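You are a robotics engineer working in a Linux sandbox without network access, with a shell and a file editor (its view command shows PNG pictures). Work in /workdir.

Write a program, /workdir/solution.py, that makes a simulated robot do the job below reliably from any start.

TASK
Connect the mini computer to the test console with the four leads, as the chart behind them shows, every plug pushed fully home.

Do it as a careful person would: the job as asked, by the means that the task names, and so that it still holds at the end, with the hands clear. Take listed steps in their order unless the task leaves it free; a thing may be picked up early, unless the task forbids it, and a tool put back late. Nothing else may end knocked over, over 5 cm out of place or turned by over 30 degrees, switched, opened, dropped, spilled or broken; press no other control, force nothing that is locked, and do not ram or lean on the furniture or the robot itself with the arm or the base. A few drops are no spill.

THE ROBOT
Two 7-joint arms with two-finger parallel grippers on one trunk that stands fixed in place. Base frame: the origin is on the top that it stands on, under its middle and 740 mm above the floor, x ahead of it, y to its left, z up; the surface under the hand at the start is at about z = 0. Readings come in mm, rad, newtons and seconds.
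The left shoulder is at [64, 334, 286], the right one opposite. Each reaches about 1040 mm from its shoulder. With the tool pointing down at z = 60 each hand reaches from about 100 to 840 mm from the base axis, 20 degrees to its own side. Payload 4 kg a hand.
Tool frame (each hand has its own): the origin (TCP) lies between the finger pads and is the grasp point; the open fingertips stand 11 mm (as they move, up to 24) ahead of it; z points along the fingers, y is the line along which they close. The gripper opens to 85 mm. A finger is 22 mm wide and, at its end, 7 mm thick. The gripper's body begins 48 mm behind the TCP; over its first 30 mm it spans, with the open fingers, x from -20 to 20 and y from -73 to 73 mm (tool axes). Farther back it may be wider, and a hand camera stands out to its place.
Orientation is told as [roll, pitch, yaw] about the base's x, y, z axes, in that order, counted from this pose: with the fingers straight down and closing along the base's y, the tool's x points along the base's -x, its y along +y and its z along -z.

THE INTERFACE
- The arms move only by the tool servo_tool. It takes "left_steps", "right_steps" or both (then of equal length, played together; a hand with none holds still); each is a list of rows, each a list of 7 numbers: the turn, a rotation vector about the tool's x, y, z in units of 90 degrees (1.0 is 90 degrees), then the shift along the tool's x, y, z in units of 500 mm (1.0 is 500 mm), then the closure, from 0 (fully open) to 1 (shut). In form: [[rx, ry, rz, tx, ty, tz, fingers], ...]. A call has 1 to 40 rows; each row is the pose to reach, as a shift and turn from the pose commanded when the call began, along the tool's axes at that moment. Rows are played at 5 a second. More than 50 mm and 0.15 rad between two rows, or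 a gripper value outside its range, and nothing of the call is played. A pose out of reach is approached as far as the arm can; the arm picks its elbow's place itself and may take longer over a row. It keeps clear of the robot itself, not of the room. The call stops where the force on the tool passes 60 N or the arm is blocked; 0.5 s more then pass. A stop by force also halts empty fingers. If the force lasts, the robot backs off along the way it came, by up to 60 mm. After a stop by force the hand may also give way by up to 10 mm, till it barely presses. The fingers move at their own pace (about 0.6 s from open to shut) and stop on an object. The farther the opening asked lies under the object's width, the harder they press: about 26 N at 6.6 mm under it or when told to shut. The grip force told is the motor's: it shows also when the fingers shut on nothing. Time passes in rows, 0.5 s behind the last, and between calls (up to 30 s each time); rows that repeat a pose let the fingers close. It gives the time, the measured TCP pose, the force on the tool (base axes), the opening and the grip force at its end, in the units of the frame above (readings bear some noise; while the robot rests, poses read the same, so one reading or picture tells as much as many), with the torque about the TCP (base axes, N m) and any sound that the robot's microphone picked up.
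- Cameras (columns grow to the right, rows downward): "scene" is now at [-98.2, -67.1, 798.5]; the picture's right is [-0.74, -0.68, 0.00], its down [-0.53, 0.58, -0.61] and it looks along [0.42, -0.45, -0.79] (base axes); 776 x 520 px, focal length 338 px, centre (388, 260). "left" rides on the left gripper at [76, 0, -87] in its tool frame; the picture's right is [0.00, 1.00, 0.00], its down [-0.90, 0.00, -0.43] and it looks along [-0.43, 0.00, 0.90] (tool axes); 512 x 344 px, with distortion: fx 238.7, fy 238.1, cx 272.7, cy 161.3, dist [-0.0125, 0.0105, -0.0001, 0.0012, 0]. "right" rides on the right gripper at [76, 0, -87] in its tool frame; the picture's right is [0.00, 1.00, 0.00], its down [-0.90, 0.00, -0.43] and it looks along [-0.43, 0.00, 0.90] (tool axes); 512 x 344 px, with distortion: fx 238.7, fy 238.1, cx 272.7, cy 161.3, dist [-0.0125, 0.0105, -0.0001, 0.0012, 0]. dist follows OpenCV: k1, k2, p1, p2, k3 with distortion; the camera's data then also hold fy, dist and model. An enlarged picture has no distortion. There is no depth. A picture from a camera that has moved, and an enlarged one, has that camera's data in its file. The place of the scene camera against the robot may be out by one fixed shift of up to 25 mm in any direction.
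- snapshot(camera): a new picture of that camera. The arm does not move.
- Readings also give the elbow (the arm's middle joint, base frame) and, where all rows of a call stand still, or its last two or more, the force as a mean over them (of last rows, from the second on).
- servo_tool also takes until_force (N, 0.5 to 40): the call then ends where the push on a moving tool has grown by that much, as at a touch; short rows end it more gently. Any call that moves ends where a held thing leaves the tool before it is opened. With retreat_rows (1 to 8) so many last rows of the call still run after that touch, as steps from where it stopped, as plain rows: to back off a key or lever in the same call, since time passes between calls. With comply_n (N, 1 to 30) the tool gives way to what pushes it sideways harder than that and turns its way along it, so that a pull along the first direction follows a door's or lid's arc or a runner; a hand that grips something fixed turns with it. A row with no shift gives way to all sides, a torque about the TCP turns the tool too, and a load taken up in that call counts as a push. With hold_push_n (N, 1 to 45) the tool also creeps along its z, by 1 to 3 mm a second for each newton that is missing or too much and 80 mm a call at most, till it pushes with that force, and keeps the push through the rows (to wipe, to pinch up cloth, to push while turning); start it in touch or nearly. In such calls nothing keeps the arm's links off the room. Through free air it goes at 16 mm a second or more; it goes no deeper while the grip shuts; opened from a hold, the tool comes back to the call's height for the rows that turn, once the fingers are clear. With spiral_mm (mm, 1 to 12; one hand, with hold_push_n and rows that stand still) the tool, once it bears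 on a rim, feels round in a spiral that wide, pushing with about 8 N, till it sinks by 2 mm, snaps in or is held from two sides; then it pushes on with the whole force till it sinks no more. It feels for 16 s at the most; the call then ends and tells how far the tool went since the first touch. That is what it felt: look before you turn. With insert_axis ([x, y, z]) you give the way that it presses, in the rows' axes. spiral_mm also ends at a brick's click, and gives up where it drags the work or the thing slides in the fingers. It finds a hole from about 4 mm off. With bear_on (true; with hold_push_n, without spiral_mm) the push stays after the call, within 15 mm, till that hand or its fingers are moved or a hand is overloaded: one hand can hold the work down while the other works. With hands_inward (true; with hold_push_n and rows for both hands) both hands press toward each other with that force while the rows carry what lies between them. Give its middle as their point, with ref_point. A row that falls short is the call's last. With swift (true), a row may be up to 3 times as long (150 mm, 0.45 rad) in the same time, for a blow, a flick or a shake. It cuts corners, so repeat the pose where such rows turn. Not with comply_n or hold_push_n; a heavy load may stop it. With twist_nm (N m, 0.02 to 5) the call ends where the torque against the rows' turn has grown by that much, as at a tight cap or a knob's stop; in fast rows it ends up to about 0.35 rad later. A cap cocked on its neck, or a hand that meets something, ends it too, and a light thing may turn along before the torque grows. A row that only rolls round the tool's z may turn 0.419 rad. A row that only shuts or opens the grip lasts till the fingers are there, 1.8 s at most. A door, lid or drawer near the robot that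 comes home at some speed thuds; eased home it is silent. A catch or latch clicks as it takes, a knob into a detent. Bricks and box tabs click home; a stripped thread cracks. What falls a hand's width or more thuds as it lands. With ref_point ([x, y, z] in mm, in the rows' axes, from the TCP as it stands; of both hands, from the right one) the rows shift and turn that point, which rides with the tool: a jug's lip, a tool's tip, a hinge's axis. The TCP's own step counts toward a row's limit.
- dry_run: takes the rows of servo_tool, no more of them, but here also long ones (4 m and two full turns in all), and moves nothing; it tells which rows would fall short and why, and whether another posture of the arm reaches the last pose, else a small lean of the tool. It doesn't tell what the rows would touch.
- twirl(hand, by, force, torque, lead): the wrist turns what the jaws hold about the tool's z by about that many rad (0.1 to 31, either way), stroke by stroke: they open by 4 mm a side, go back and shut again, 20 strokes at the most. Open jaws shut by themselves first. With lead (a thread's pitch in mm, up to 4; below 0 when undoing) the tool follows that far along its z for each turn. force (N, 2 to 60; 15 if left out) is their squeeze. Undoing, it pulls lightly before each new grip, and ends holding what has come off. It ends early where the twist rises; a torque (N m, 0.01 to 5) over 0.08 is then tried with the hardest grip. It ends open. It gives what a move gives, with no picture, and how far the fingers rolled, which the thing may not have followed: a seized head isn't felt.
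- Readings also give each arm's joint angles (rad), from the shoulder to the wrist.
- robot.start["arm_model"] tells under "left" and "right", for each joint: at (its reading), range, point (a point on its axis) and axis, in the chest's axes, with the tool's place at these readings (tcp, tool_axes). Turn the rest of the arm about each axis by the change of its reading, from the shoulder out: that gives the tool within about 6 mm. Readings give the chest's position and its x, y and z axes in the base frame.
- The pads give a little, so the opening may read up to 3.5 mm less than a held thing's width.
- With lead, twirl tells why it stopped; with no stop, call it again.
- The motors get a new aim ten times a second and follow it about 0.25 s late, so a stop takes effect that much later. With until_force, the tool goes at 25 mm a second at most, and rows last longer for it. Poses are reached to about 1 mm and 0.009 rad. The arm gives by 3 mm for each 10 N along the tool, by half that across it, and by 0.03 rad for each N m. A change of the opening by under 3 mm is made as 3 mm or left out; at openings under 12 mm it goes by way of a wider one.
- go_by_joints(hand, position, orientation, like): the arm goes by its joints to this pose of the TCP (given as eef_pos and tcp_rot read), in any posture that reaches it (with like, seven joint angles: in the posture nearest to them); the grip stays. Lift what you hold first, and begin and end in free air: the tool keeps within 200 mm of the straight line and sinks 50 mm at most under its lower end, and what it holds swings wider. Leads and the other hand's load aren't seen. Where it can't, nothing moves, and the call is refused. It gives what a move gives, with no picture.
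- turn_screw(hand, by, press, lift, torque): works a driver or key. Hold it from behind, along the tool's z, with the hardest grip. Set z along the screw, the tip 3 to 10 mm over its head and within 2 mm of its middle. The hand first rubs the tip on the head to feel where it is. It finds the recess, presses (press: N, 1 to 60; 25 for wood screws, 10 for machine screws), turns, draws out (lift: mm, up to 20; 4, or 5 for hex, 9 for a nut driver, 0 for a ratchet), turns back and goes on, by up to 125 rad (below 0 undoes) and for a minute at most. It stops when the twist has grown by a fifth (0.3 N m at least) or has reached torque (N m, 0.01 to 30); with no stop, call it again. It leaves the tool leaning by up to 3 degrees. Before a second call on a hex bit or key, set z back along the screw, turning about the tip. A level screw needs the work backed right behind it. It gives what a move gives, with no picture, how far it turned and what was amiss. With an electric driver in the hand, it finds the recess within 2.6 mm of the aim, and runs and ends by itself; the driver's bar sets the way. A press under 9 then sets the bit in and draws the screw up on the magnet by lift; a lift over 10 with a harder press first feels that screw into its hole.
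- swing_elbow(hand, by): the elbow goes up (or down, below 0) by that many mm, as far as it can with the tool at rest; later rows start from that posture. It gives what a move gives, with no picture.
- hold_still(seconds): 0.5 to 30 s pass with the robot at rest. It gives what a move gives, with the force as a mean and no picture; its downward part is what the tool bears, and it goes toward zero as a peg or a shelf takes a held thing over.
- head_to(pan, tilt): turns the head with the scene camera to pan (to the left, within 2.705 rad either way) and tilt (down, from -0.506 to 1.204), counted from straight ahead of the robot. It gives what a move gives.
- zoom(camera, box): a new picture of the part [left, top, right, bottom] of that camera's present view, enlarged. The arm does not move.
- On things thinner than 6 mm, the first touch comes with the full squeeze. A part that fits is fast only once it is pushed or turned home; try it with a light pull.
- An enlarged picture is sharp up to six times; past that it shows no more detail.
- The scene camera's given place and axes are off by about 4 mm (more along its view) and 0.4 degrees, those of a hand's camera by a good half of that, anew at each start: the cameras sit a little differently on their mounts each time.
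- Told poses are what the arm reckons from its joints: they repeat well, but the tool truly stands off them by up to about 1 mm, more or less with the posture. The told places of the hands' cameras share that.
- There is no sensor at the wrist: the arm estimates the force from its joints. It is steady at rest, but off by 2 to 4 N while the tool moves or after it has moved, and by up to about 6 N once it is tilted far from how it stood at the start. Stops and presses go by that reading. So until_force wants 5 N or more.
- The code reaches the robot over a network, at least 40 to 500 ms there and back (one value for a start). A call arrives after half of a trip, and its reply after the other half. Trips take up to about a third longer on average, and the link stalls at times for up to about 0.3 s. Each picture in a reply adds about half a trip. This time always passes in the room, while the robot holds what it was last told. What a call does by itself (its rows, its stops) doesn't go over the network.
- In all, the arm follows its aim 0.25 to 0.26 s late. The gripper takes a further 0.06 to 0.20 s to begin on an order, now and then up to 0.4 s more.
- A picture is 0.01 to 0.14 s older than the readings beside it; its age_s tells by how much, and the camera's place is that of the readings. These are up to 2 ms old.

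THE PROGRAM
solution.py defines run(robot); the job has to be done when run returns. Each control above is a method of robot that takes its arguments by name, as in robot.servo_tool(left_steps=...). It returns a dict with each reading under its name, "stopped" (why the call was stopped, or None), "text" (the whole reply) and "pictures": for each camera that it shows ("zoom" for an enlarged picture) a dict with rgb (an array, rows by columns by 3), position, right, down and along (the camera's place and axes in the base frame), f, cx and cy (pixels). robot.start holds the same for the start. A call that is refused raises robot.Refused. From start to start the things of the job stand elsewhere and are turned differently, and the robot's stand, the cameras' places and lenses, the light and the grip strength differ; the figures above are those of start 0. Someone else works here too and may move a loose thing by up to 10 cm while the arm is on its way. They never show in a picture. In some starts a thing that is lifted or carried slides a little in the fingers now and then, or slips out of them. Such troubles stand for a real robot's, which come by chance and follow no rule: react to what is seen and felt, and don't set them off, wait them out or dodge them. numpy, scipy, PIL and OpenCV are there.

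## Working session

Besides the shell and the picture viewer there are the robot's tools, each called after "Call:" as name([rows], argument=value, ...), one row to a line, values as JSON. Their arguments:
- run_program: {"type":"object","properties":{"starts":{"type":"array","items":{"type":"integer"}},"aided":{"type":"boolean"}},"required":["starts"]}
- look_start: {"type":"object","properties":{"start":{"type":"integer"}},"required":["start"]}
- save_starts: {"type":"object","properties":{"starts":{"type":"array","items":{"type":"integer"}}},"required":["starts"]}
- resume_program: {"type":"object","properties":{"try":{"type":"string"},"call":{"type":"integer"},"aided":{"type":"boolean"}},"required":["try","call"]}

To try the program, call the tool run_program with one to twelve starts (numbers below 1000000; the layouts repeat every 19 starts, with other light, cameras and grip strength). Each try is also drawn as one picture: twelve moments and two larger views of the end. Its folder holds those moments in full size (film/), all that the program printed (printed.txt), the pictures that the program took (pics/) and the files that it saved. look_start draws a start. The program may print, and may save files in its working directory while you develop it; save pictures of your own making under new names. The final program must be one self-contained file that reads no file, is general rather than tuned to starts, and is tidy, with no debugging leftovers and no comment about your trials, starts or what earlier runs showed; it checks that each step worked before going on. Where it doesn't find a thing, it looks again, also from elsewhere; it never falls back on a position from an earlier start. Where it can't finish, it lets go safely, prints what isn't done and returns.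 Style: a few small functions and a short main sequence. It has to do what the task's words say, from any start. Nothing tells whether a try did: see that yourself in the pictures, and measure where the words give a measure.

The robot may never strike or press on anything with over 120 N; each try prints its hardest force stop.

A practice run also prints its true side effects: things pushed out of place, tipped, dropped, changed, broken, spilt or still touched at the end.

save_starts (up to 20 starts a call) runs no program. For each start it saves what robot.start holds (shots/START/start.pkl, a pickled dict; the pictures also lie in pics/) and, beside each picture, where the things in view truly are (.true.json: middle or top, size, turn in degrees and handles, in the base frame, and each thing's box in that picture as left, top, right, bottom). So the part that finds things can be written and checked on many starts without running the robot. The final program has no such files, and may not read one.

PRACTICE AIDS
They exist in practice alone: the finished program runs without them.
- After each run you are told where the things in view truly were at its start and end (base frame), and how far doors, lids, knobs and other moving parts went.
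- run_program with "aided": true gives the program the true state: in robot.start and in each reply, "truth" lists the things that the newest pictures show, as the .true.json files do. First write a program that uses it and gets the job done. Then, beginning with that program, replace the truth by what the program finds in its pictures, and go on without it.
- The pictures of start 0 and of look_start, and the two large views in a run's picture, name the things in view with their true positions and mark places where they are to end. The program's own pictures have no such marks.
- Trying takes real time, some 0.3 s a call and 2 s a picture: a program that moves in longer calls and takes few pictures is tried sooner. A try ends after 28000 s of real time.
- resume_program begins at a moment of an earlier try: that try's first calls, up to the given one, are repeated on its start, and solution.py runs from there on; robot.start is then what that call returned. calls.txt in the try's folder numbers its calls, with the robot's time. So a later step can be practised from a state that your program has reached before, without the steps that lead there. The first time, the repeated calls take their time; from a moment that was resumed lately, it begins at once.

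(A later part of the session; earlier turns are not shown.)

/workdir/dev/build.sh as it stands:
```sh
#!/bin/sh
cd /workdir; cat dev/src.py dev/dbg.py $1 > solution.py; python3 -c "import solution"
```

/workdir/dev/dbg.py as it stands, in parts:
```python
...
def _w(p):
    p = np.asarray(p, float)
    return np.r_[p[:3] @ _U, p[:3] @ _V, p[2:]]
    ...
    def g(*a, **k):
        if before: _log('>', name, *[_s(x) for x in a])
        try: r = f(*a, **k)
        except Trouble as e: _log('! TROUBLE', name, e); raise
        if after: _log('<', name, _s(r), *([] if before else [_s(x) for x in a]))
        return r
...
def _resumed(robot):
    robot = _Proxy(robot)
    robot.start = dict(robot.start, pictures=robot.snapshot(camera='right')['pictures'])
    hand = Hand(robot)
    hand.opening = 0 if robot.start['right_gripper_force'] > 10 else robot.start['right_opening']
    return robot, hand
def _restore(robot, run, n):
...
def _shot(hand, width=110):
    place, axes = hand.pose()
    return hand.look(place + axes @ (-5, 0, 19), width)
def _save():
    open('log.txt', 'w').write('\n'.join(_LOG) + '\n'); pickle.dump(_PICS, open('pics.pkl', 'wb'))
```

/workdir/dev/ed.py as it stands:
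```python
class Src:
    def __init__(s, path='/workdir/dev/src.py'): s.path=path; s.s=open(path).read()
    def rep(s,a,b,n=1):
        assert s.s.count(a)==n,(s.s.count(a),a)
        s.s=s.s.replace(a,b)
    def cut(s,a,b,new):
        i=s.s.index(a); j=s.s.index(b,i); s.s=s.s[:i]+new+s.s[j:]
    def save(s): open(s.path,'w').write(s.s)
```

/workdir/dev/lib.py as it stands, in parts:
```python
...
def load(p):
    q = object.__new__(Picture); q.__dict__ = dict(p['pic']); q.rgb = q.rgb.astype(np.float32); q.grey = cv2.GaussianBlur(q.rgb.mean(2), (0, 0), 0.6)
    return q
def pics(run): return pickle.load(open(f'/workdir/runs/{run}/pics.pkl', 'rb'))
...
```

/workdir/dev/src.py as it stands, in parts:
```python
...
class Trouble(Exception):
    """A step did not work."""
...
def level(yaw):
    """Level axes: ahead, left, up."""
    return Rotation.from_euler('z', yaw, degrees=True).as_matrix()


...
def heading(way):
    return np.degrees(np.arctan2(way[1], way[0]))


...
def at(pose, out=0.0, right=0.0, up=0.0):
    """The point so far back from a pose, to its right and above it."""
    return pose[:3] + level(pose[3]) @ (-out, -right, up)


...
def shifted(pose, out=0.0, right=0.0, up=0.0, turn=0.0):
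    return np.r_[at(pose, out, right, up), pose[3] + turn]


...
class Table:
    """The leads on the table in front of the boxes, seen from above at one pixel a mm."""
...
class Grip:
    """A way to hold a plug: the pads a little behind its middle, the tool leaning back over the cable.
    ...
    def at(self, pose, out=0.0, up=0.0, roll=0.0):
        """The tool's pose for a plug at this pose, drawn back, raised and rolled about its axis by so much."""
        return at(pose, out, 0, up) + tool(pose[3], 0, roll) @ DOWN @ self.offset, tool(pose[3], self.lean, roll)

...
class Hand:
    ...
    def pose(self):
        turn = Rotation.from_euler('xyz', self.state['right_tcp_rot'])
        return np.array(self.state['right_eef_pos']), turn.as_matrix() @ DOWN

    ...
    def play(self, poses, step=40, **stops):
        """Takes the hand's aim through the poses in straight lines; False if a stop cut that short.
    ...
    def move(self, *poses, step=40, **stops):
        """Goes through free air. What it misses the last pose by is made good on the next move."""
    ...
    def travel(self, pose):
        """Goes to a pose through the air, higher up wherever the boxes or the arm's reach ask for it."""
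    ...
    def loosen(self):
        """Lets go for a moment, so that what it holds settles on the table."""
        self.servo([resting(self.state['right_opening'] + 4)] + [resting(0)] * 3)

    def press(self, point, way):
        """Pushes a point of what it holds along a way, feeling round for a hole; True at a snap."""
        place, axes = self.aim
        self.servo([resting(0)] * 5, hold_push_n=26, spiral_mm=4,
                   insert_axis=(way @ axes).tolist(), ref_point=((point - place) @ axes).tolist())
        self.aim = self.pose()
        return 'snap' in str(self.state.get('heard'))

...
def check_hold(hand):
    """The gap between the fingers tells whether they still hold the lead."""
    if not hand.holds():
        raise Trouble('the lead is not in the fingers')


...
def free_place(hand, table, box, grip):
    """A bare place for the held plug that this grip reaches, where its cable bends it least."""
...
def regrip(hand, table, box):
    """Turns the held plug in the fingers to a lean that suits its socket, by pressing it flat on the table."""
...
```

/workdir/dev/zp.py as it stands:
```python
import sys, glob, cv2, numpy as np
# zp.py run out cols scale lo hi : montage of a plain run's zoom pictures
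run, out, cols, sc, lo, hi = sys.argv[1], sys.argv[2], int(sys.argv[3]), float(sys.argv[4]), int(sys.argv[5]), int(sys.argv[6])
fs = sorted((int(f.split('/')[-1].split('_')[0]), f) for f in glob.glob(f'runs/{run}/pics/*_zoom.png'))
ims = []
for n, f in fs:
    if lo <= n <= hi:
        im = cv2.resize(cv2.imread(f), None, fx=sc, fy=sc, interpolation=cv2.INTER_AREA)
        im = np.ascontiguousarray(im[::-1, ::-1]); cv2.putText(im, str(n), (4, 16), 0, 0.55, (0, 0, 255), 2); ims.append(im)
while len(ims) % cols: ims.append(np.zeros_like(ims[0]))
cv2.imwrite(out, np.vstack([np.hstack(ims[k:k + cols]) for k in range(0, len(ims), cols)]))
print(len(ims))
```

```bash
cd /workdir && python3 - <<'E'
import re
L=open('runs/031_start114/log.txt').read().split('\n')
i=[k for k,l in enumerate(L) if '> work_on' in l and 'red computer' in l][0]
for l in L[i:]:
    if 'fit_face' in l or 'fit_plug' in l: continue
    l=re.sub(r"\{'stopped': '(.{0,70}).*",r'STOP \1',l)
    print(re.sub(r' +',' ',l).replace('op ','').replace('[ ','[')[:170])
E
```

```text
[275 482s] > work_on red computer 0
[275 482s] > take Grip(red,28,5/5) [382.2 -211.9 5.5 156.4]
[276 489s] . 17 [395.4 -206.5 92.8] [28.1 -0.1 156.4] F [1.1 -1.1 -0.2] 85.2 0.0 q [-27 24 12 3 13] 
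[277 491s] . 4 [395.5 -206.5 92.6] [28.1 -0.1 156.2] F [1.1 -1.1 -0.2] 30.8 0.1 q [-27 24 12 3 13] 
[279 494s] . 5 [394.8 -206.2 41.5] [28.3 0. 157.3] F [0.9 -0.9 0.4] 30.8 0.0 q [-28 35 11 2 13] 
[280 496s] . 6 [394.4 -206.1 25.8] [28.1 0.1 157.5] F [2.1 -3.1 5.7] 30.8 0.2 q [-28 39 10 1 13] 
[281 497s] . 2 [395.1 -206.1 27.9] [28. 0.1 157.7] F [0.2 -2.6 -0.6] 30.8 0.0 q [-28 38 10 1 13] 
[282 498s] . 4 [395.1 -206.1 27.9] [28. 0.1 157.7] F [0.3 -2.5 -0.5] 20.0 43.1 q [-28 38 10 1 13] 
[283 500s] . 6 [394.9 -205.4 82.3] [28. 0.1 157.7] F [0.6 -2.1 -0.6] 20.0 42.9 q [-26 26 12 3 13] 
[283 500s] > plug_in computer
[283 500s] > regrip computer
[284 509s] . 14 [579.3 -179.8 71.2] [-8. 0.1 135.5] F [-1.8 -0.8 -0.6] 20.0 42.8 q [-36 22 7 -13 12] 
[285 511s] . 3 [579.9 -179.1 51.3] [-8. 0.1 135. ] F [-0.6 -0.8 -0.5] 20.0 42.4 q [-39 26 4 -14 12] 
[286 514s] . 14 [585. -179.7 33.1] [-8.5 0. 135. ] F [-0.6 -0.9 -0.6] 20.0 43.3 q [-41 30 1 -15 13] STOP stopped in row 14 (right hand): the force on the tool change', 's
[287 516s] . 4 [584.6 -179.6 32.8] [-8.7 0. 135. ] F [3.7 0.1 14.3] 20.0 42.2 q [-42 30 0 -15 13] 
[288 517s] . 3 [583.7 -179.7 32.6] [-8.4 0.1 135.3] F [6.6 0.1 27.4] 20.0 42.9 q [-42 30 0 -14 13] 
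[289 518s] . 3 [583.7 -179.4 28.7] [-8.8 0.2 135.2] F [11. -3. 30.3] 20.0 43.0 q [-42 31 0 -15 13] 
[289 518s] ! TROUBLE regrip the hand did not reach its place
[289 518s] ! TROUBLE work_on the hand did not reach its place
[289 518s] > let_go computer
[290 519s] . 3 [584.1 -179.7 25.3] [-7.1 0. 135.2] F [-0.3 -0.4 27. ] 20.0 43.0 q [-41 31 1 -14 13] 
[291 521s] . 7 [583.2 -179.7 75.9] [-6.9 0.1 135.3] F [-0.6 -0.3 -1.6] 20.0 42.9 q [-35 21 8 -12 10] 
[291 521s] > lay_down [576.5 -179.6 5.5 135.2]
[292 524s] . 3 [568.2 -180.2 57.3] [-5.8 -0.4 135.3] F [0.1 -0.6 -1.3] 20.0 42.8 q [-39 24 5 -13 12] 
[293 525s] . 3 [580.3 -179.3 71.2] [-8.4 0.1 135.2] F [-1. -0.3 -1.2] 20.0 43.2 q [-37 22 7 -13 11] 
[294 528s] . 11 [579.8 -179.5 25.9] [-7.8 0.1 135.2] F [-0.5 -0.9 0.3] 20.0 43.1 q [-42 31 0 -14 12] 
[295 530s] . 4 [579.3 -179.3 25. ] [-7.8 0. 135.2] F [-1. -1. -0.9] 28.1 0.2 q [-42 31 0 -14 12] 
[296 531s] . 4 [579.5 -179.3 25. ] [-7.8 0.1 135.2] F [-1. -1.3 -1. ] 27.6 0.1 q [-42 31 0 -14 12] 
[297 532s] . 4 [579.8 -179.5 44.7] [-7.8 0.1 135.2] F [0.3 -0.7 -1.6] 27.6 0.1 q [-40 27 3 -14 12] 
[298 534s] . 4 [579.8 -179.6 44.7] [-7.8 0.1 135.2] F [0.3 -0.7 -1.6] 49.6 0.0 q [-40 27 3 -14 12] 
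[299 536s] . 8 [579.9 -179. 140.1] [-7.8 0.1 135.2] F [-0.5 -1.8 -1.1] 49.6 0.1 q [-29 10 15 -5 3] 
[300 538s] . 4 [580. -179. 140.] [-7.8 0.1 135.2] F [-0.4 -1.7 -0.9] 85.2 0.1 q [-29 10 15 -5 3] 
[301 542s] . 14 [547.1 -204.3 341.8] [6.1 0. 45.1] F [-0.6 -0.9 -1.6] 85.2 0.1 q [-29 -5 22 -3 -81] 
[305 542s] SURVEY mount [-0.8 -0. 2.4] {'white': [], 'black': [], 'blue': [], 'red': []}
[305 542s] > work_on red computer 1
[305 542s] > tow red computer 1
[306 547s] . 8 [559.3 -222.2 76.6] [-6.3 0.1 27.4] F [-0.8 -0.4 -0.6] 85.2 0.0 q [-28 24 21 -5 -99] 
[307 549s] . 4 [559.3 -222.2 76.7] [-6.3 0. 27.4] F [-0.9 -0.4 -0.5] 18.0 0.0 q [-28 24 21 -5 -99] 
[308 551s] . 4 [559.3 -222.1 38.9] [-6.3 0.1 27.4] F [-0.5 -1.1 0.3] 18.0 0.0 q [-31 30 17 -9 -96] 
[309 553s] . 5 [559.9 -222. 25.1] [-5.8 -0.3 26.9] F [1.8 -0.1 4.7] 17.6 0.2 q [-33 32 15 -11 -95] 
[310 554s] . 2 [558.9 -222.3 27. ] [-5.9 -0.2 26.9] F [0.7 -0.6 -1.1] 18.0 0.0 q [-33 32 15 -11 -95] 
[311 555s] . 4 [558.9 -222.3 27. ] [-5.9 -0.2 26.9] F [0.7 -0.7 -1.1] 2.4 42.7 q [-33 32 15 -11 -95] 
[312 557s] . 6 [559.6 -222.2 81.4] [-5.9 -0.2 26.9] F [-0.1 -0. -2.1] 2.4 43.1 q [-27 23 22 -6 -98] 
[313 560s] . 5 [559.8 -220.5 135.9] [-5.9 0. 27.3] F [1. 2.5 -3.9] 2.4 42.2 q [-22 14 27 -1 -102] 
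[314 564s] . 13 [491.8 -179.8 107.1] [-6. -0.2 -54.7] F [1.1 -0.4 -0.1] 2.4 43.1 q [-8 16 42 -19 -167] 
[314 564s] > lay_down [496.3 -179.8 2.5 -54.8]
[315 567s] . 4 [492.5 -180.1 72.2] [-6. -0.2 -54.7] F [-0.8 -0.4 0.1] 2.4 42.5 q [-15 23 35 -29 -156] 
[316 570s] . 11 [492.2 -179.5 25.3] [-6.1 0.2 -54.7] F [-0.1 -1. 0. ] 2.4 42.9 q [-28 32 20 -45 -142] 
[317 571s] . 4 [492.3 -179.5 25.4] [-6.1 0.2 -54.7] F [0. -0.8 0.1] 12.4 0.2 q [-28 32 20 -45 -142] 
[318 572s] . 4 [492.8 -179.4 44.9] [-6.1 0.2 -54.7] F [-0.6 -1.1 -1.9] 12.4 0.1 q [-22 28 28 -39 -147] 
[319 574s] . 4 [492.8 -179.4 44.9] [-6.1 0.2 -54.7] F [-0.6 -1.1 -1.9] 50.4 0.0 q [-22 28 28 -39 -147] 
[320 576s] . 8 [492.6 -180.2 139.9] [-6.1 0.2 -54.7] F [-0.3 -0.8 -1. ] 50.4 0.1 q [-3 10 47 -11 -174] 
[321 578s] . 4 [492.6 -180.2 139.8] [-6.1 0.2 -54.7] F [-0.1 -0.8 -1. ] 85.2 0.1 q [-3 10 47 -11 -174] 
[322 582s] . 15 [546.7 -205.8 342.1] [6.2 0. 45.2] F [0.5 -0.1 -1.5] 85.2 0.1 q [7 -10 52 2 -90] 
[326 582s] SURVEY mount [-0.8 -0. 2.4] {'white': [], 'black': [], 'blue': [], 'red': ['[-142.7 -173.7 5.5 107.2]']}
[326 582s] > work_on red computer 2
[326 582s] > take Grip(red,26,5/5) [402.7 -143.3 5.5 107.2]
[327 588s] . 10 [414.9 -150. 92.3] [26.1 -0.3 107.2] F [0.2 -2.2 -0.8] 85.2 0.0 q [-19 27 40 -30 14] 
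[328 590s] . 4 [414.9 -150. 92.4] [26. -0.4 107.1] F [0.1 -2.1 -0.8] 30.4 0.0 q [-19 27 40 -30 14] 
[330 593s] . 5 [415.3 -149.1 41.2] [26.1 0.1 107.7] F [0.1 -1.8 0.7] 30.4 0.0 q [-26 37 32 -41 25] 
[331 595s] . 6 [415.6 -149.1 26. ] [26.1 0. 107.8] F [1.1 -2.1 8.1] 30.4 0.2 q [-28 40 29 -45 28] 
[332 596s] . 2 [415.5 -149.2 28. ] [26. 0.1 107.8] F [0.1 -2. -0.3] 30.4 0.1 q [-27 40 29 -45 28] 
[333 597s] . 4 [415.6 -149.3 28. ] [26. 0.1 107.8] F [0.1 -2.1 -0.2] 20.0 43.2 q [-27 40 29 -45 28] 
[334 599s] . 6 [415.1 -149.4 82.6] [26. 0. 107.7] F [1.2 -1.6 -1. ] 20.0 42.6 q [-20 29 38 -32 15] 
[334 599s] > plug_in computer
[334 599s] > regrip computer
[335 607s] . 13 [579.8 -179.2 71.3] [-8.1 -0.3 135.3] F [-0.9 0.1 -1. ] 20.0 43.2 q [-25 22 22 -39 38] 
[336 609s] . 4 [579.7 -179.2 51.8] [-8.1 0.2 135.2] F [-0.7 -0.1 -1.4] 20.0 43.0 q [-32 26 13 -44 42] 
[337 612s] . 14 [581.8 -179.6 32.9] [-8.1 0.1 135.1] F [-0.6 -0.6 -1.9] 20.0 42.8 q [-39 30 3 -46 44] STOP stopped in row 13 (right hand): the force on the tool change', 
[338 613s] . 3 [580.1 -179.3 32.3] [-8.1 0.1 135.7] F [1.7 0.1 14.1] 20.0 42.7 q [-41 30 2 -46 44] 
[339 615s] . 3 [580.5 -179.8 30.3] [-8.4 0. 134.9] F [1.8 -0.2 25.3] 20.0 42.7 q [-42 30 0 -46 44] 
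[340 616s] . 2 [581.3 -179.4 27.2] [-7.9 0. 135.4] F [2.8 -2.1 24.9] 20.0 42.3 q [-42 31 0 -46 44] 
[341 618s] . 4 [581.2 -179.4 27.6] [-7.9 0. 135.4] F [-0.9 -0.4 0.4] 20.0 43.0 q [-42 31 0 -46 44] 
[342 620s] . 6 [574.9 -179.8 72. ] [-7.6 -0.2 134.9] F [-0.3 -0.1 -1.7] 20.0 43.1 q [-24 22 23 -38 37] 
[343 621s] . 2 [579.3 -179.3 80.9] [-7.6 -0.2 135.4] F [-0.4 -1.6 -1.8] 20.0 42.8 q [-21 21 26 -35 35] 
[343 621s] > plug_in computer
[344 631s] . 23 [406. -66.5 116.6] [-8.1 -0.1 45.4] F [0.6 0.1 -2.2] 20.0 42.7 q [72 29 90 -32 -89] 
[345 634s] . 5 [404.9 -17.3 84. ] [-8.1 -0.2 45.4] F [0.4 -0.3 -2.2] 20.0 42.7 q [67 37 76 -44 -89] 
[347 636s] . 5 [405.4 -13.1 56.5] [-8.1 -0.2 45.4] F [0.6 -1. -0.6] 20.0 43.4 q [61 40 68 -53 -84] 
[348 638s] . 4 [405.2 -1.9 57.6] [-8. 0.3 45.4] F [0.6 -0.7 -1.3] 20.0 43.1 q [62 41 68 -52 -86] 
[349 642s] . 5 [405.7 16.5 58.5] [-9.9 0.3 44.8] F [1. -2.4 -0.2] 20.0 42.6 q [64 43 68 -49 -93] STOP stopped in row 5 (right hand): it sank and bears again, or i', 'the 
[349 642s] < press True 
[350 644s] . 4 [405.7 16.5 58.5] [-9.9 0.3 44.8] F [0.6 -1.2 -0.4] 23.6 0.1 q [64 43 68 -49 -93] 
[351 646s] . 5 [405.7 14.9 88.3] [-9.9 0.3 44.8] F [-0.3 0.1 -2.7] 23.6 0.1 q [68 40 75 -42 -97] 
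[352 647s] . 3 [405.6 -10. 158.6] [-9.8 0.3 44.8] F [0.1 -0.4 -1.1] 23.6 0.1 q [81 31 92 -27 -105] 
[353 649s] . 4 [405.7 -10.7 158.6] [-9.9 0.3 44.8] F [1.3 -1.1 -0.8] 85.2 0.0 q [81 31 92 -27 -105] 
[354 651s] . 9 [547.1 -205. 341.1] [6. 0.1 45.1] F [-0.1 0.6 -0.5] 85.2 0.2 q [85 6 149 -9 -69] 
[355 659s] . 0 [547.6 -204.8 341.5] [5.8 0. 45.2] F [-0.1 -0.4 -0.8] 85.2 0.1 q [-57 -4 -2 -6 -78] 
[359 659s] SURVEY mount [-0.8 -0. 2.4] {'white': [], 'black': [], 'blue': [], 'red': []}
```

```bash
cd /workdir && python3 dev/zp.py 030_start114 /tmp/a.png 5 0.47 379 560; for f in runs/0[23]*_start*/log.txt; do grep -A8 '> take' $f | grep -o 'op [12][0-9.]* [1-9][0-9]\.[0-9]' | head -1 | awk '{printf "%d ", $3}'; done
```

```text
40
31 22 38 41 27 27 30 36 35 22 29 23 31 29 24 27 38 41 30 37 24 24 26 29 27 25 42 
```

View /tmp/a.png

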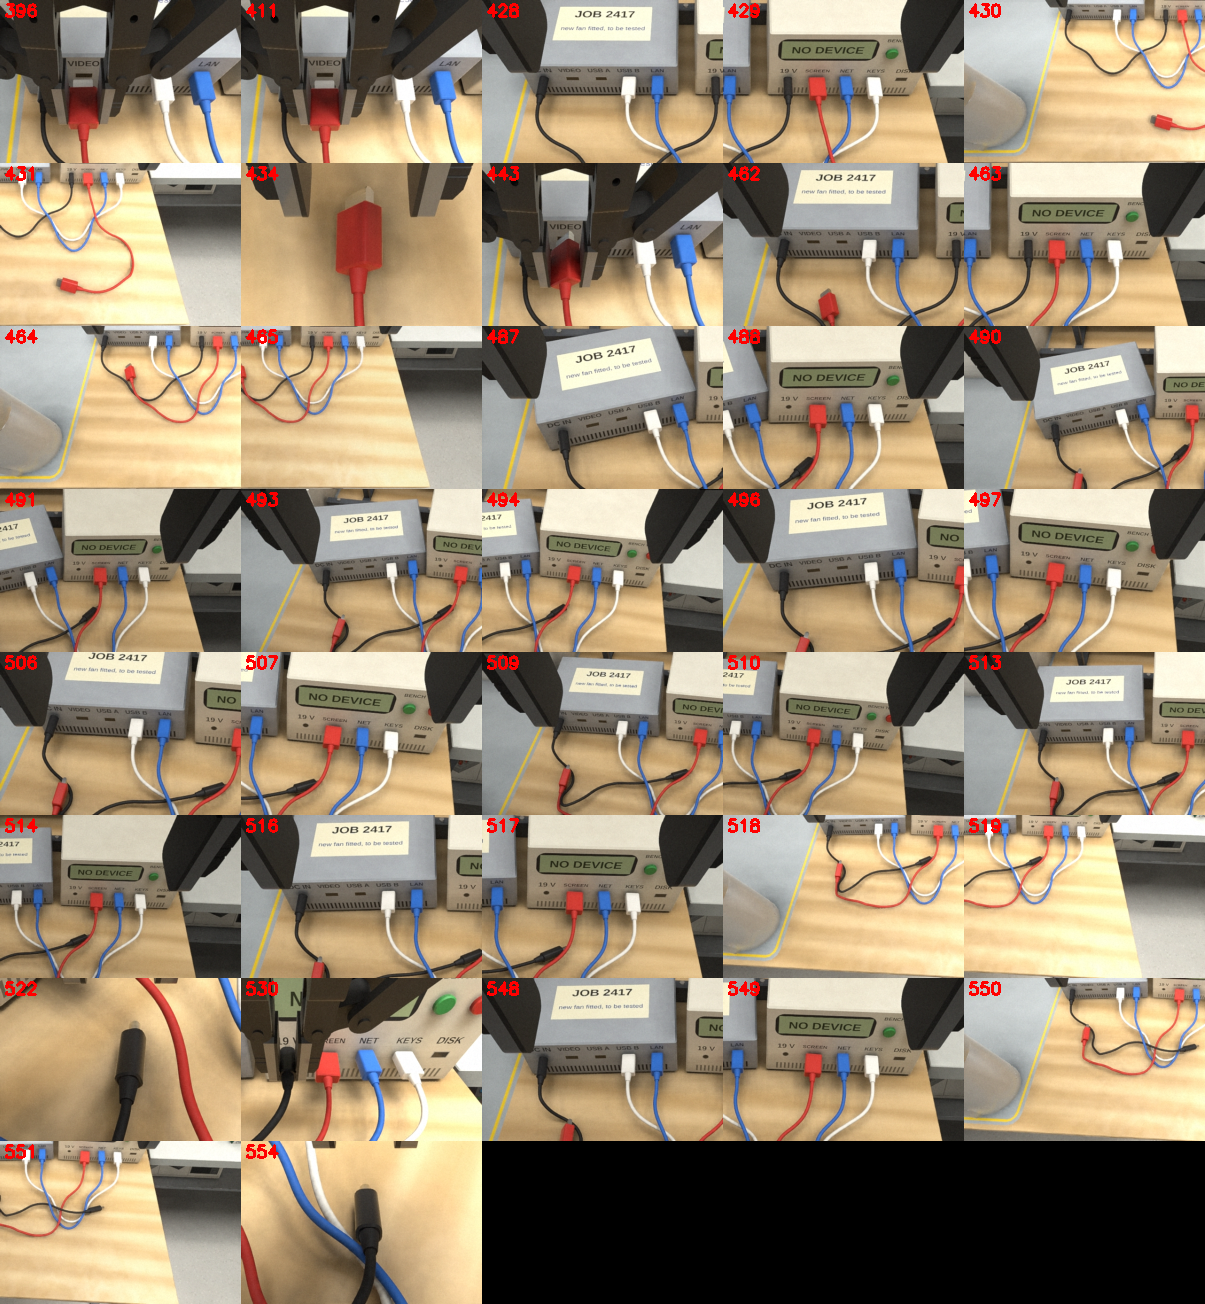

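```bash
cd /workdir && python3 - <<'E'
import cv2, numpy as np, pickle
P=pickle.load(open('runs/031_start114/pics.pkl','rb'))
good=[p for p in P if p['by']=='check_box'][-1]['pic']['rgb'][:,:,::-1]
ims=[cv2.imread(f'runs/030_start114/pics/{n}_zoom.png') for n in (396,411)]+[good]
ims=[cv2.resize(np.ascontiguousarray(i[::-1,::-1][120:344,70:290]),None,fx=1.7,fy=1.7,interpolation=cv2.INTER_CUBIC) for i in ims]
cv2.imwrite('/tmp/a.png',np.hstack(ims))
E
sed -n '329,376p' runs/030_start114/calls.txt | awk '{printf "%s:%s:%s ", $1,$2,substr($4,1,1)}'
```

```text
329:594.5:s 330:596.5:s 331:596.6:z 332:599.6:s 333:601.4:s 334:602.4:s 335:604.2:s 336:606.0:s 337:614.4:s 338:616.0:s 339:618.8:s 340:620.2:s 341:621.4:s 342:622.4:s 343:625.2:s 344:627.0:s 345:628.0:s 346:637.8:s 347:641.0:s 348:641.1:z 349:643.2:s 350:644.7:s 351:657.3:s 352:659.8:s 353:671.5:s 354:673.1:s 355:676.6:s 356:677.8:s 357:680.0:s 358:681.9:s 359:691.8:s 360:695.0:s 361:695.1:z 362:697.2:s 363:698.7:s 364:711.4:s 365:713.8:s 366:715.0:s 367:716.4:s 368:727.5:s 369:730.3:s 370:732.0:s 371:733.4:s 372:734.8:s 373:736.6:s 374:738.8:s 375:740.6:s 376:744.0:s 
```

View /tmp/a.png

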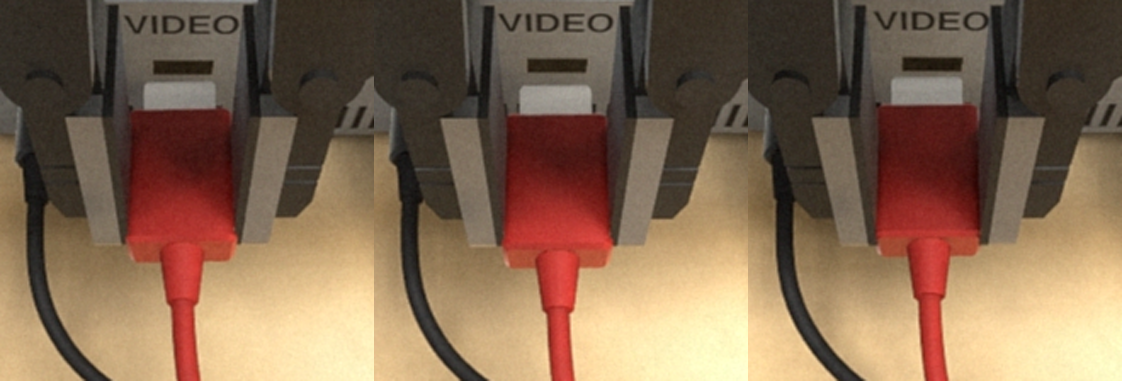

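```bash
cd /workdir && cat > dev/x3.py <<'E'

def run(robot):
    robot, hand = _resumed(robot)
    try:
        for t in robot.start['truth']:
            if 'red' in t['name'] or 'computer' in t['name']: print({k: v for k, v in t.items() if k not in ('box',)})
        print(_w(hand.pose()[0]), robot.start['right_force'], robot.start['right_opening'])
        _shot(hand, 60)
        place, axes = hand.aim
        hand.press(place + axes @ (-18, 0, 19), _V)
        print(_w(hand.pose()[0]), hand.state['right_force'], hand.state['stopped'], [l for l in hand.state['text'].split('\n') if 'went' in l or 'heard' in l])
        r = robot.snapshot(camera='right')
        for t in r['truth']:
            if 'red plug' in t['name']: print({k: v for k, v in t.items() if k not in ('box',)})
        _shot(hand, 60)
    finally:
        _save()
E
sh dev/build.sh dev/x3.py
```

```text
(no output)
```

Call:
resume_program(try="030_start114", call=350, aided=true)

```text
start 114: the program ran to its end; ended at 658 s after 5 calls; force stops 0; side effects: video lead a is still touched; picture: runs/032_start114/film.png
truly, at the start (base frame, mm): black power lead middle [312.0, -459.0, 3.0]; black plug middle [195.0, -327.0, 6.0], turned 40.0 degrees; black plug middle [424.0, -596.0, 6.0], turned -140.0 degrees; red video lead middle [237.0, -544.0, 3.0]; red plug middle [115.0, -417.0, 6.0], turned 43.0 degrees; red plug middle [355.0, -676.0, 6.0], turned -137.0 degrees; white usb lead middle [379.0, -409.0, 3.0]; white plug middle [251.0, -289.0, 5.0], turned 46.0 degrees; white plug middle [503.0, -536.0, 5.0], turned -134.0 degrees; blue network lead middle [264.0, -499.0, 3.0]; blue plug middle [136.0, -374.0, 6.0], turned 45.0 degrees; blue plug middle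 [387.0, -628.0, 6.0], turned -135.0 degrees; teal staff t-shirt middle [350.0, 19.0, 56.0], its own corners (two of the hem, then the upper outer ends) [[269.0, -25.0, 6.0], [316.0, -4.0, 5.0], [323.0, -91.0, 19.0], [337.0, -64.0, 5.0]], the middle of its top edge [374.0, 48.0, 100.0], 10% lying open; white washing tub middle [350.0, 21.0, 40.0], turned -45.0 degrees; mini computer middle [364.0, -260.0, 30.0], turned -44.0 degrees
truly, at the end (base frame, mm): black power lead middle [292.0, -379.0, 23.0]; black plug middle [278.0, -247.0, 36.0], turned -44.0 degrees; black plug middle [426.0, -396.0, 36.0], turned -46.0 degrees; red video lead middle [309.0, -413.0, 29.0]; red plug middle [291.0, -286.0, 39.0], turned -44.0 degrees; red plug middle [449.0, -421.0, 36.0], turned -48.0 degrees; white usb lead middle [366.0, -454.0, 20.0]; white plug middle [352.0, -321.0, 36.0], turned -45.0 degrees; white plug middle [500.0, -470.0, 36.0], turned -47.0 degrees; blue network lead middle [358.0, -463.0, 21.0]; blue plug middle [378.0, -345.0, 36.0], turned -45.0 degrees; blue plug middle [477.0, -444.0, 36.0], turned -45.0 degrees; mini computer middle [380.0, -244.0, 30.0], turned -45.0 degrees; test console middle [528.0, -393.0, 56.0], turned -45.0 degrees; white washing tub middle [350.0, 21.0, 40.0], turned -45.0 degrees; teal staff t-shirt middle [350.0, 19.0, 56.0], its own corners (two of the hem, then the upper outer ends) [[269.0, -25.0, 6.0], [316.0, -4.0, 5.0], [323.0, -91.0, 19.0], [337.0, -64.0, 5.0]], the middle of its top edge [374.0, 48.0, 100.0], 10% lying open
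{'name': 'red video lead', 'centre': [308.0, -414.0, 29.0], 'corners': [[251.0, -353.0, 36.0], [396.0, -459.0, 32.0], [430.0, -439.0, 37.0], [270.0, -305.0, 38.0]], 'top_z': 38.0}
{'name': 'red plug', 'centre': [289.0, -286.0, 38.0], 'size': [20.0, 11.0, 37.0], 'yaw': -45.0, 'tilt': 88, 'foot_top_z': [31.0, 44.0]}
{'name': 'red plug', 'centre': [449.0, -421.0, 36.0], 'size': [20.0, 11.0, 37.0], 'yaw': -48.0, 'tilt': 89, 'foot_top_z': [30.0, 42.0]}
{'name': 'mini computer', 'centre': [380.0, -244.0, 30.0], 'size': [188.0, 130.0, 60.0], 'yaw': -45.0, 'tilt': 0, 'foot_top_z': [0.0, 60.0]}
[406.8  -1.6  58.3] [-0.6, 0.2, 0.0] 20.0
[407.7  -0.1  59.3] [-0.4, -1.5, -0.7] None []
{'name': 'red plug', 'centre': [291.0, -286.0, 39.0], 'size': [20.0, 11.0, 37.0], 'yaw': -44.0, 'tilt': 88, 'foot_top_z': [32.0, 45.0]}
{'name': 'red plug', 'centre': [449.0, -421.0, 36.0], 'size': [20.0, 11.0, 37.0], 'yaw': -48.0, 'tilt': 89, 'foot_top_z': [30.0, 42.0]}
```

```bash
cd /workdir && cat runs/032_start114/log.txt | cut -c1-300; cat > dev/x3.py <<'E'

def run(robot):
    robot, hand = _resumed(robot)
    try:
        print(np.degrees(hand.state['right_joint angles']).round(), hand.state['right_elbow'])
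        place, axes = hand.aim
        rows = [[0, 0, 0, *(axes.T @ _V * d / 500), 1] for d in (2, 4, 8, 12, 16, 22)]
        print(robot.dry_run(right_steps=rows)['text'][:700])
        hand.press(place + axes @ (-18, 0, 19), _V)
        print([l for l in hand.state['text'].split('\n') if not l.startswith(('left', 'chest'))])
    finally:
        _save()
E
sh dev/build.sh dev/x3.py; python3 - <<'E'
import pickle,numpy as np
s=pickle.load(open('/workdir/shots/7/start.pkl','rb'))
m=s['arm_model']['right']
js=m['joints'] if 'joints' in m else m
for j in (js if isinstance(js,list) else js.values()):
    if isinstance(j,dict) and 'range' in j: print(np.degrees(j['range']).round(), j['point'], j['axis'])
E
```

```text
[3 658s]    . 5 [407.7  -0.1  59.3] [-7.9  0.2 45.4] F [ 0.8 -1.3 -0.7] op 20.0 42.6 q [ 175  -26  160   29 -175] {'right hand out of reach, approached as far as the arm can': 'row 1, 2, 3, 4, 5 (row 1: joint 1, 7 at its end (1 is at the'}
[3 658s] < press False   
```

Call:
resume_program(try="030_start114", call=350)

```text
start 114: the program ran to its end; ended at 658 s after 3 calls; force stops 0; side effects: video lead a is still touched; picture: runs/033_start114/film.png
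truly, at the start (base frame, mm): black power lead middle [312.0, -459.0, 3.0]; black plug middle [195.0, -327.0, 6.0], turned 40.0 degrees; black plug middle [424.0, -596.0, 6.0], turned -140.0 degrees; red video lead middle [237.0, -544.0, 3.0]; red plug middle [115.0, -417.0, 6.0], turned 43.0 degrees; red plug middle [355.0, -676.0, 6.0], turned -137.0 degrees; white usb lead middle [379.0, -409.0, 3.0]; white plug middle [251.0, -289.0, 5.0], turned 46.0 degrees; white plug middle [503.0, -536.0, 5.0], turned -134.0 degrees; blue network lead middle [264.0, -499.0, 3.0]; blue plug middle [136.0, -374.0, 6.0], turned 45.0 degrees; blue plug middle [387.0, -628.0, 6.0], turned -135.0 degrees; teal staff t-shirt middle [350.0, 19.0, 56.0], its own corners (two of the hem, then the upper outer ends) [[269.0, -25.0, 6.0], [316.0, -4.0, 5.0], [323.0, -91.0, 19.0], [337.0, -64.0, 5.0]], the middle of its top edge [374.0, 48.0, 100.0], 10% lying open; white washing tub middle [350.0, 21.0, 40.0], turned -45.0 degrees; mini computer middle [364.0, -260.0, 30.0], turned -44.0 degrees
truly, at the end (base frame, mm): black power lead middle [292.0, -379.0, 23.0]; black plug middle [278.0, -247.0, 36.0], turned -44.0 degrees; black plug middle [426.0, -396.0, 36.0], turned -46.0 degrees; red video lead middle [309.0, -413.0, 29.0]; red plug middle [291.0, -286.0, 39.0], turned -44.0 degrees; red plug middle [449.0, -421.0, 36.0], turned -48.0 degrees; white usb lead middle [366.0, -454.0, 20.0]; white plug middle [352.0, -321.0, 36.0], turned -45.0 degrees; white plug middle [500.0, -470.0, 36.0], turned -47.0 degrees; blue network lead middle [358.0, -463.0, 21.0]; blue plug middle [378.0, -345.0, 36.0], turned -45.0 degrees; blue plug middle [477.0, -444.0, 36.0], turned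 -45.0 degrees; mini computer middle [380.0, -244.0, 30.0], turned -45.0 degrees; test console middle [528.0, -393.0, 56.0], turned -45.0 degrees; white washing tub middle [350.0, 21.0, 40.0], turned -45.0 degrees; teal staff t-shirt middle [350.0, 19.0, 56.0], its own corners (two of the hem, then the upper outer ends) [[269.0, -25.0, 6.0], [316.0, -4.0, 5.0], [323.0, -91.0, 19.0], [337.0, -64.0, 5.0]], the middle of its top edge [374.0, 48.0, 100.0], 10% lying open
[ 175.  -27.  161.  139.   30.   26. -176.] [246.1, -326.9, 663.1]
right hand would fall short: row 3, 4, 5, 6 (row 3: joint 1, 7 at its end (1 is at the shoulder); short by 5.0 mm and 0.017 rad; another posture of the arm reaches the last pose)
['time_s: 657.6', 'right_eef_pos: [288.2, -288.4, 59.3]', 'right_tcp_rot: [0.003, 0.138, 0.793]', 'right_force: [-1.4, -0.8, -0.6]', 'right_mean force: [-1.36, -0.76, -0.68]', 'right_moment: [0.16, -0.26, 0.01]', 'right_opening: 20.0', 'right_gripper_force: 42.6', 'right_joint angles: [3.056, -0.461, 2.8, 2.424, 0.522, 0.454, -3.07]', 'right_elbow: [245.9, -327.9, 663.9]', 'right hand out of reach, approached as far as the arm can: row 1, 2, 3, 4, 5 (row 1: joint 1, 7 at its end (1 is at the shoulder); short by 0.0 mm and 0.0 rad)', "right joints allow a turn about the tool's z of: [0.0, -6.283]", 'head pan, tilt: [-0.759, 0.915]']
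```

```bash
cd /workdir && cp dev/src.py dev/src_v3.py && python3 - <<'E'
import sys; sys.path.insert(0,'dev')
from ed import Src
s=Src()
s.rep("        if abs(third) > 1.2:\n","        if abs(third) > 0.6:\n")
s.rep('''    def jaws(self, opening):
''','''    def wound(self):
        """Whether the shoulder has flipped over, which leaves the first joint little room."""
        _, second, third, *_ = self.state['right_joint angles']
        return second < 0 and abs(third) > np.pi / 2

    def jaws(self, opening):
''')
s.rep('''    hand.travel(grip.at(pose, up=65))
    hand.jaws(grip.opening)
''','''    hand.travel(grip.at(pose, up=65))
    if hand.wound():
        raise Trouble('the arm has wound itself up')
    hand.jaws(grip.opening)
''')
s.cut('''    place = free_place(hand, table, box, grip)
    hand.travel(grip.at(place, up=45))
    hand.move(grip.at(place, up=25)''','''    check_hold(hand)


def plug_in''','''    place = free_place(hand, table, box, grip)
    hand.travel(grip.at(place, up=45))
    hand.move(grip.at(place, up=22), step=10, until_force=12)
    place = shifted(place, DIAG * (hand.holding.lean - grip.lean))
    hand.play([grip.at(place, up=2), grip.at(place, up=-7)], 2.5, until_force=30)
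    hand.holding = grip
    hand.play([grip.at(place, up=0.3)], 4)
    hand.loosen()
    hand.move(grip.at(place, up=55), step=12)
''')
s.rep("TRIES = 12\n","TRIES = 12\nDIAG = 0.2\n")
s.save()
E
cat > dev/x3.py <<'E'

def run(robot):
    global DIAG
    robot, hand, boxes = _restore(robot, '031_start114', 283)
    try:
        hand.holding = Grip('red', 28); hand.holding.offset[1] = 0
        P = [p for p in pickle.load(open('/workdir/runs/031_start114/pics.pkl', 'rb')) if p['n'] <= 283 and p['by'] in ('survey', '<listcomp>')][-2:]
        pictures = []
        for p in P:
            q = object.__new__(Picture); q.__dict__ = dict(p['pic']); q.rgb = q.rgb.astype(np.float32); q.grey = q.rgb.mean(2); pictures.append(q)
        table = Table(pictures, boxes)
        def report(tag):
            r = robot.snapshot(camera='right'); place, axes = hand.pose(); g = hand.holding
            yaw = heading(-axes[:, 0]); centre = place - level(yaw) @ g.offset + level(yaw)[:, 0] * 4.5
            t = min((t for t in r['truth'] if t['name'] == 'red plug'), key=lambda t: np.linalg.norm(t['centre'] - centre))
            print(tag, 'ahead/left/up', (t['centre'] - centre) @ level(yaw), 'tilt', t['tilt'])
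        report('before')
        regrip(hand, table, boxes[0])
        report('after')
        print(plug_in(hand, boxes[0]))
    finally:
        _save()
E
sh dev/build.sh dev/x3.py
```

```text
(no output)
```

Call:
resume_program(try="031_start114", call=283, aided=true)

```text
start 114: the program ran to its end; ended at 550 s after 18 calls; force stops 0; side effects: none; picture: runs/034_start114/film.png
truly, at the start (base frame, mm): black power lead middle [312.0, -459.0, 3.0]; black plug middle [195.0, -327.0, 6.0], turned 40.0 degrees; black plug middle [424.0, -596.0, 6.0], turned -140.0 degrees; red video lead middle [237.0, -544.0, 3.0]; red plug middle [115.0, -417.0, 6.0], turned 43.0 degrees; red plug middle [355.0, -676.0, 6.0], turned -137.0 degrees; white usb lead middle [379.0, -409.0, 3.0]; white plug middle [251.0, -289.0, 5.0], turned 46.0 degrees; white plug middle [503.0, -536.0, 5.0], turned -134.0 degrees; blue network lead middle [264.0, -499.0, 3.0]; blue plug middle [136.0, -374.0, 6.0], turned 45.0 degrees; blue plug middle [387.0, -628.0, 6.0], turned -135.0 degrees; teal staff t-shirt middle [350.0, 19.0, 56.0], its own corners (two of the hem, then the upper outer ends) [[269.0, -25.0, 6.0], [316.0, -4.0, 5.0], [323.0, -91.0, 19.0], [337.0, -64.0, 5.0]], the middle of its top edge [374.0, 48.0, 100.0], 10% lying open; white washing tub middle [350.0, 21.0, 40.0], turned -45.0 degrees; mini computer middle [364.0, -260.0, 30.0], turned -44.0 degrees
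truly, at the end (base frame, mm): black power lead middle [292.0, -380.0, 23.0]; black plug middle [278.0, -247.0, 36.0], turned -44.0 degrees; black plug middle [426.0, -395.0, 36.0], turned -46.0 degrees; red video lead middle [316.0, -405.0, 28.0]; red plug middle [302.0, -272.0, 36.0], turned -45.0 degrees; red plug middle [451.0, -420.0, 36.0], turned -46.0 degrees; white usb lead middle [367.0, -454.0, 20.0]; white plug middle [352.0, -321.0, 36.0], turned -45.0 degrees; white plug middle [500.0, -470.0, 36.0], turned -45.0 degrees; blue network lead middle [358.0, -463.0, 21.0]; blue plug middle [378.0, -345.0, 36.0], turned -45.0 degrees; blue plug middle [477.0, -444.0, 36.0], turned -45.0 degrees; mini computer middle [380.0, -244.0, 30.0], turned -45.0 degrees; test console middle [528.0, -393.0, 56.0], turned -45.0 degrees; teal staff t-shirt middle [350.0, 19.0, 56.0], its own corners (two of the hem, then the upper outer ends) [[269.0, -25.0, 6.0], [316.0, -4.0, 5.0], [323.0, -91.0, 19.0], [337.0, -64.0, 5.0]], the middle of its top edge [374.0, 48.0, 100.0], 10% lying open; white washing tub middle [350.0, 21.0, 40.0], turned -45.0 degrees
before ahead/left/up [-0.5 -0.2 -0.4] tilt 90
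after ahead/left/up [-1.   0.3 -4.2] tilt 90
True
```

```bash
cd /workdir && d=$(ls -d runs/0*_start114 | tail -1); echo $d; sed "s/{'stopped.*/STOP/; s/  */ /g" $d/log.txt | cut -c1-130
```

```text
runs/034_start114
[1 0s] < fit_plug (0.81,[ 382.2 -211.9 5.5 156.4]) red [ 381.6 -212.3 5.5 157.2]
[2 0s] > regrip computer
[3 511s] . 14 [ 579.9 -180.2 71.3] [ -8.2 -0.3 135.3] F [-0.8 -1. -0.8] op 20.0 42.8 q [-38 22 6 -13 12] 
[4 513s] . 4 [ 579.8 -179.7 48.1] [ -7.9 0. 135.2] F [ 0.2 -0.8 -0.8] op 20.0 42.7 q [-39 26 3 -15 13] 
[5 517s] . 14 [ 589. -179.2 30.7] [ -7.9 0. 135.2] F [-0.4 -0.8 -1.2] op 20.0 42.6 q [-41 30 1 -15 13] STOP
[6 518s] . 3 [ 587.9 -179. 30.3] [ -8. 0. 135.2] F [-0.3 -0.8 6.5] op 20.0 42.8 q [-41 30 1 -15 13] 
[7 520s] . 4 [ 587.9 -179.2 30.3] [ -7.9 0. 135.2] F [-0.1 -0.8 -1.8] op 20.0 42.6 q [-41 30 1 -15 13] 
[8 522s] . 6 [ 586.8 -179.3 82. ] [ -7.9 0. 135.2] F [-0.1 0.1 -1.1] op 20.0 42.2 q [-35 20 9 -12 11] 
[9 522s] > plug_in computer
[10 532s] . 19 [405.8 -67.4 117.1] [-8. 0.2 45.3] F [ 0.4 -1.7 -1.3] op 20.0 42.6 q [ 61 14 65 -12 -119] 
[11 536s] . 5 [405.7 -17.4 84.7] [-8. 0.2 45.3] F [ 0.6 -1.1 -0.1] op 20.0 43.0 q [ 53 24 52 -27 -113] 
[12 536s] < fit_face (0.27,[440.4 30.5 1.5 45.2]) [440.6 29.7 1.4 45.2] 
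[13 538s] . 5 [405.3 -13.3 57.5] [-8. 0.2 45.3] F [-0.1 -0.3 -0.8] op 20.0 42.7 q [ 47 29 44 -35 -107] 
[14 539s] . 4 [405.9 -1.7 57.4] [-8. 0.2 45.3] F [ 0.1 -1.3 -0.7] op 20.0 43.2 q [ 48 30 44 -35 -108] 
[15 546s] . 5 [406.3 16.1 61.4] [-10.5 0.8 44.8] F [ 1. -2.8 -0.9] op 20.0 42.9 q [ 52 33 47 -32 -114] STOP
[15 546s] < press True 
[16 547s] . 4 [406.3 16.1 61.3] [-10.5 0.8 44.8] F [ 0. -1.7 -1.4] op 23.6 0.1 q [ 52 33 47 -32 -114] 
[17 549s] . 5 [406.3 14.3 91.4] [-10.5 0.8 44.8] F [ 0.1 -1.3 -0.9] op 23.6 0.1 q [ 57 28 53 -25 -119] 
[18 550s] . 3 [406.2 -10.9 161.7] [-10.4 0.8 44.8] F [ 0.9 -0.9 -1. ] op 23.6 0.1 q [ 71 14 67 -9 -132] 
```

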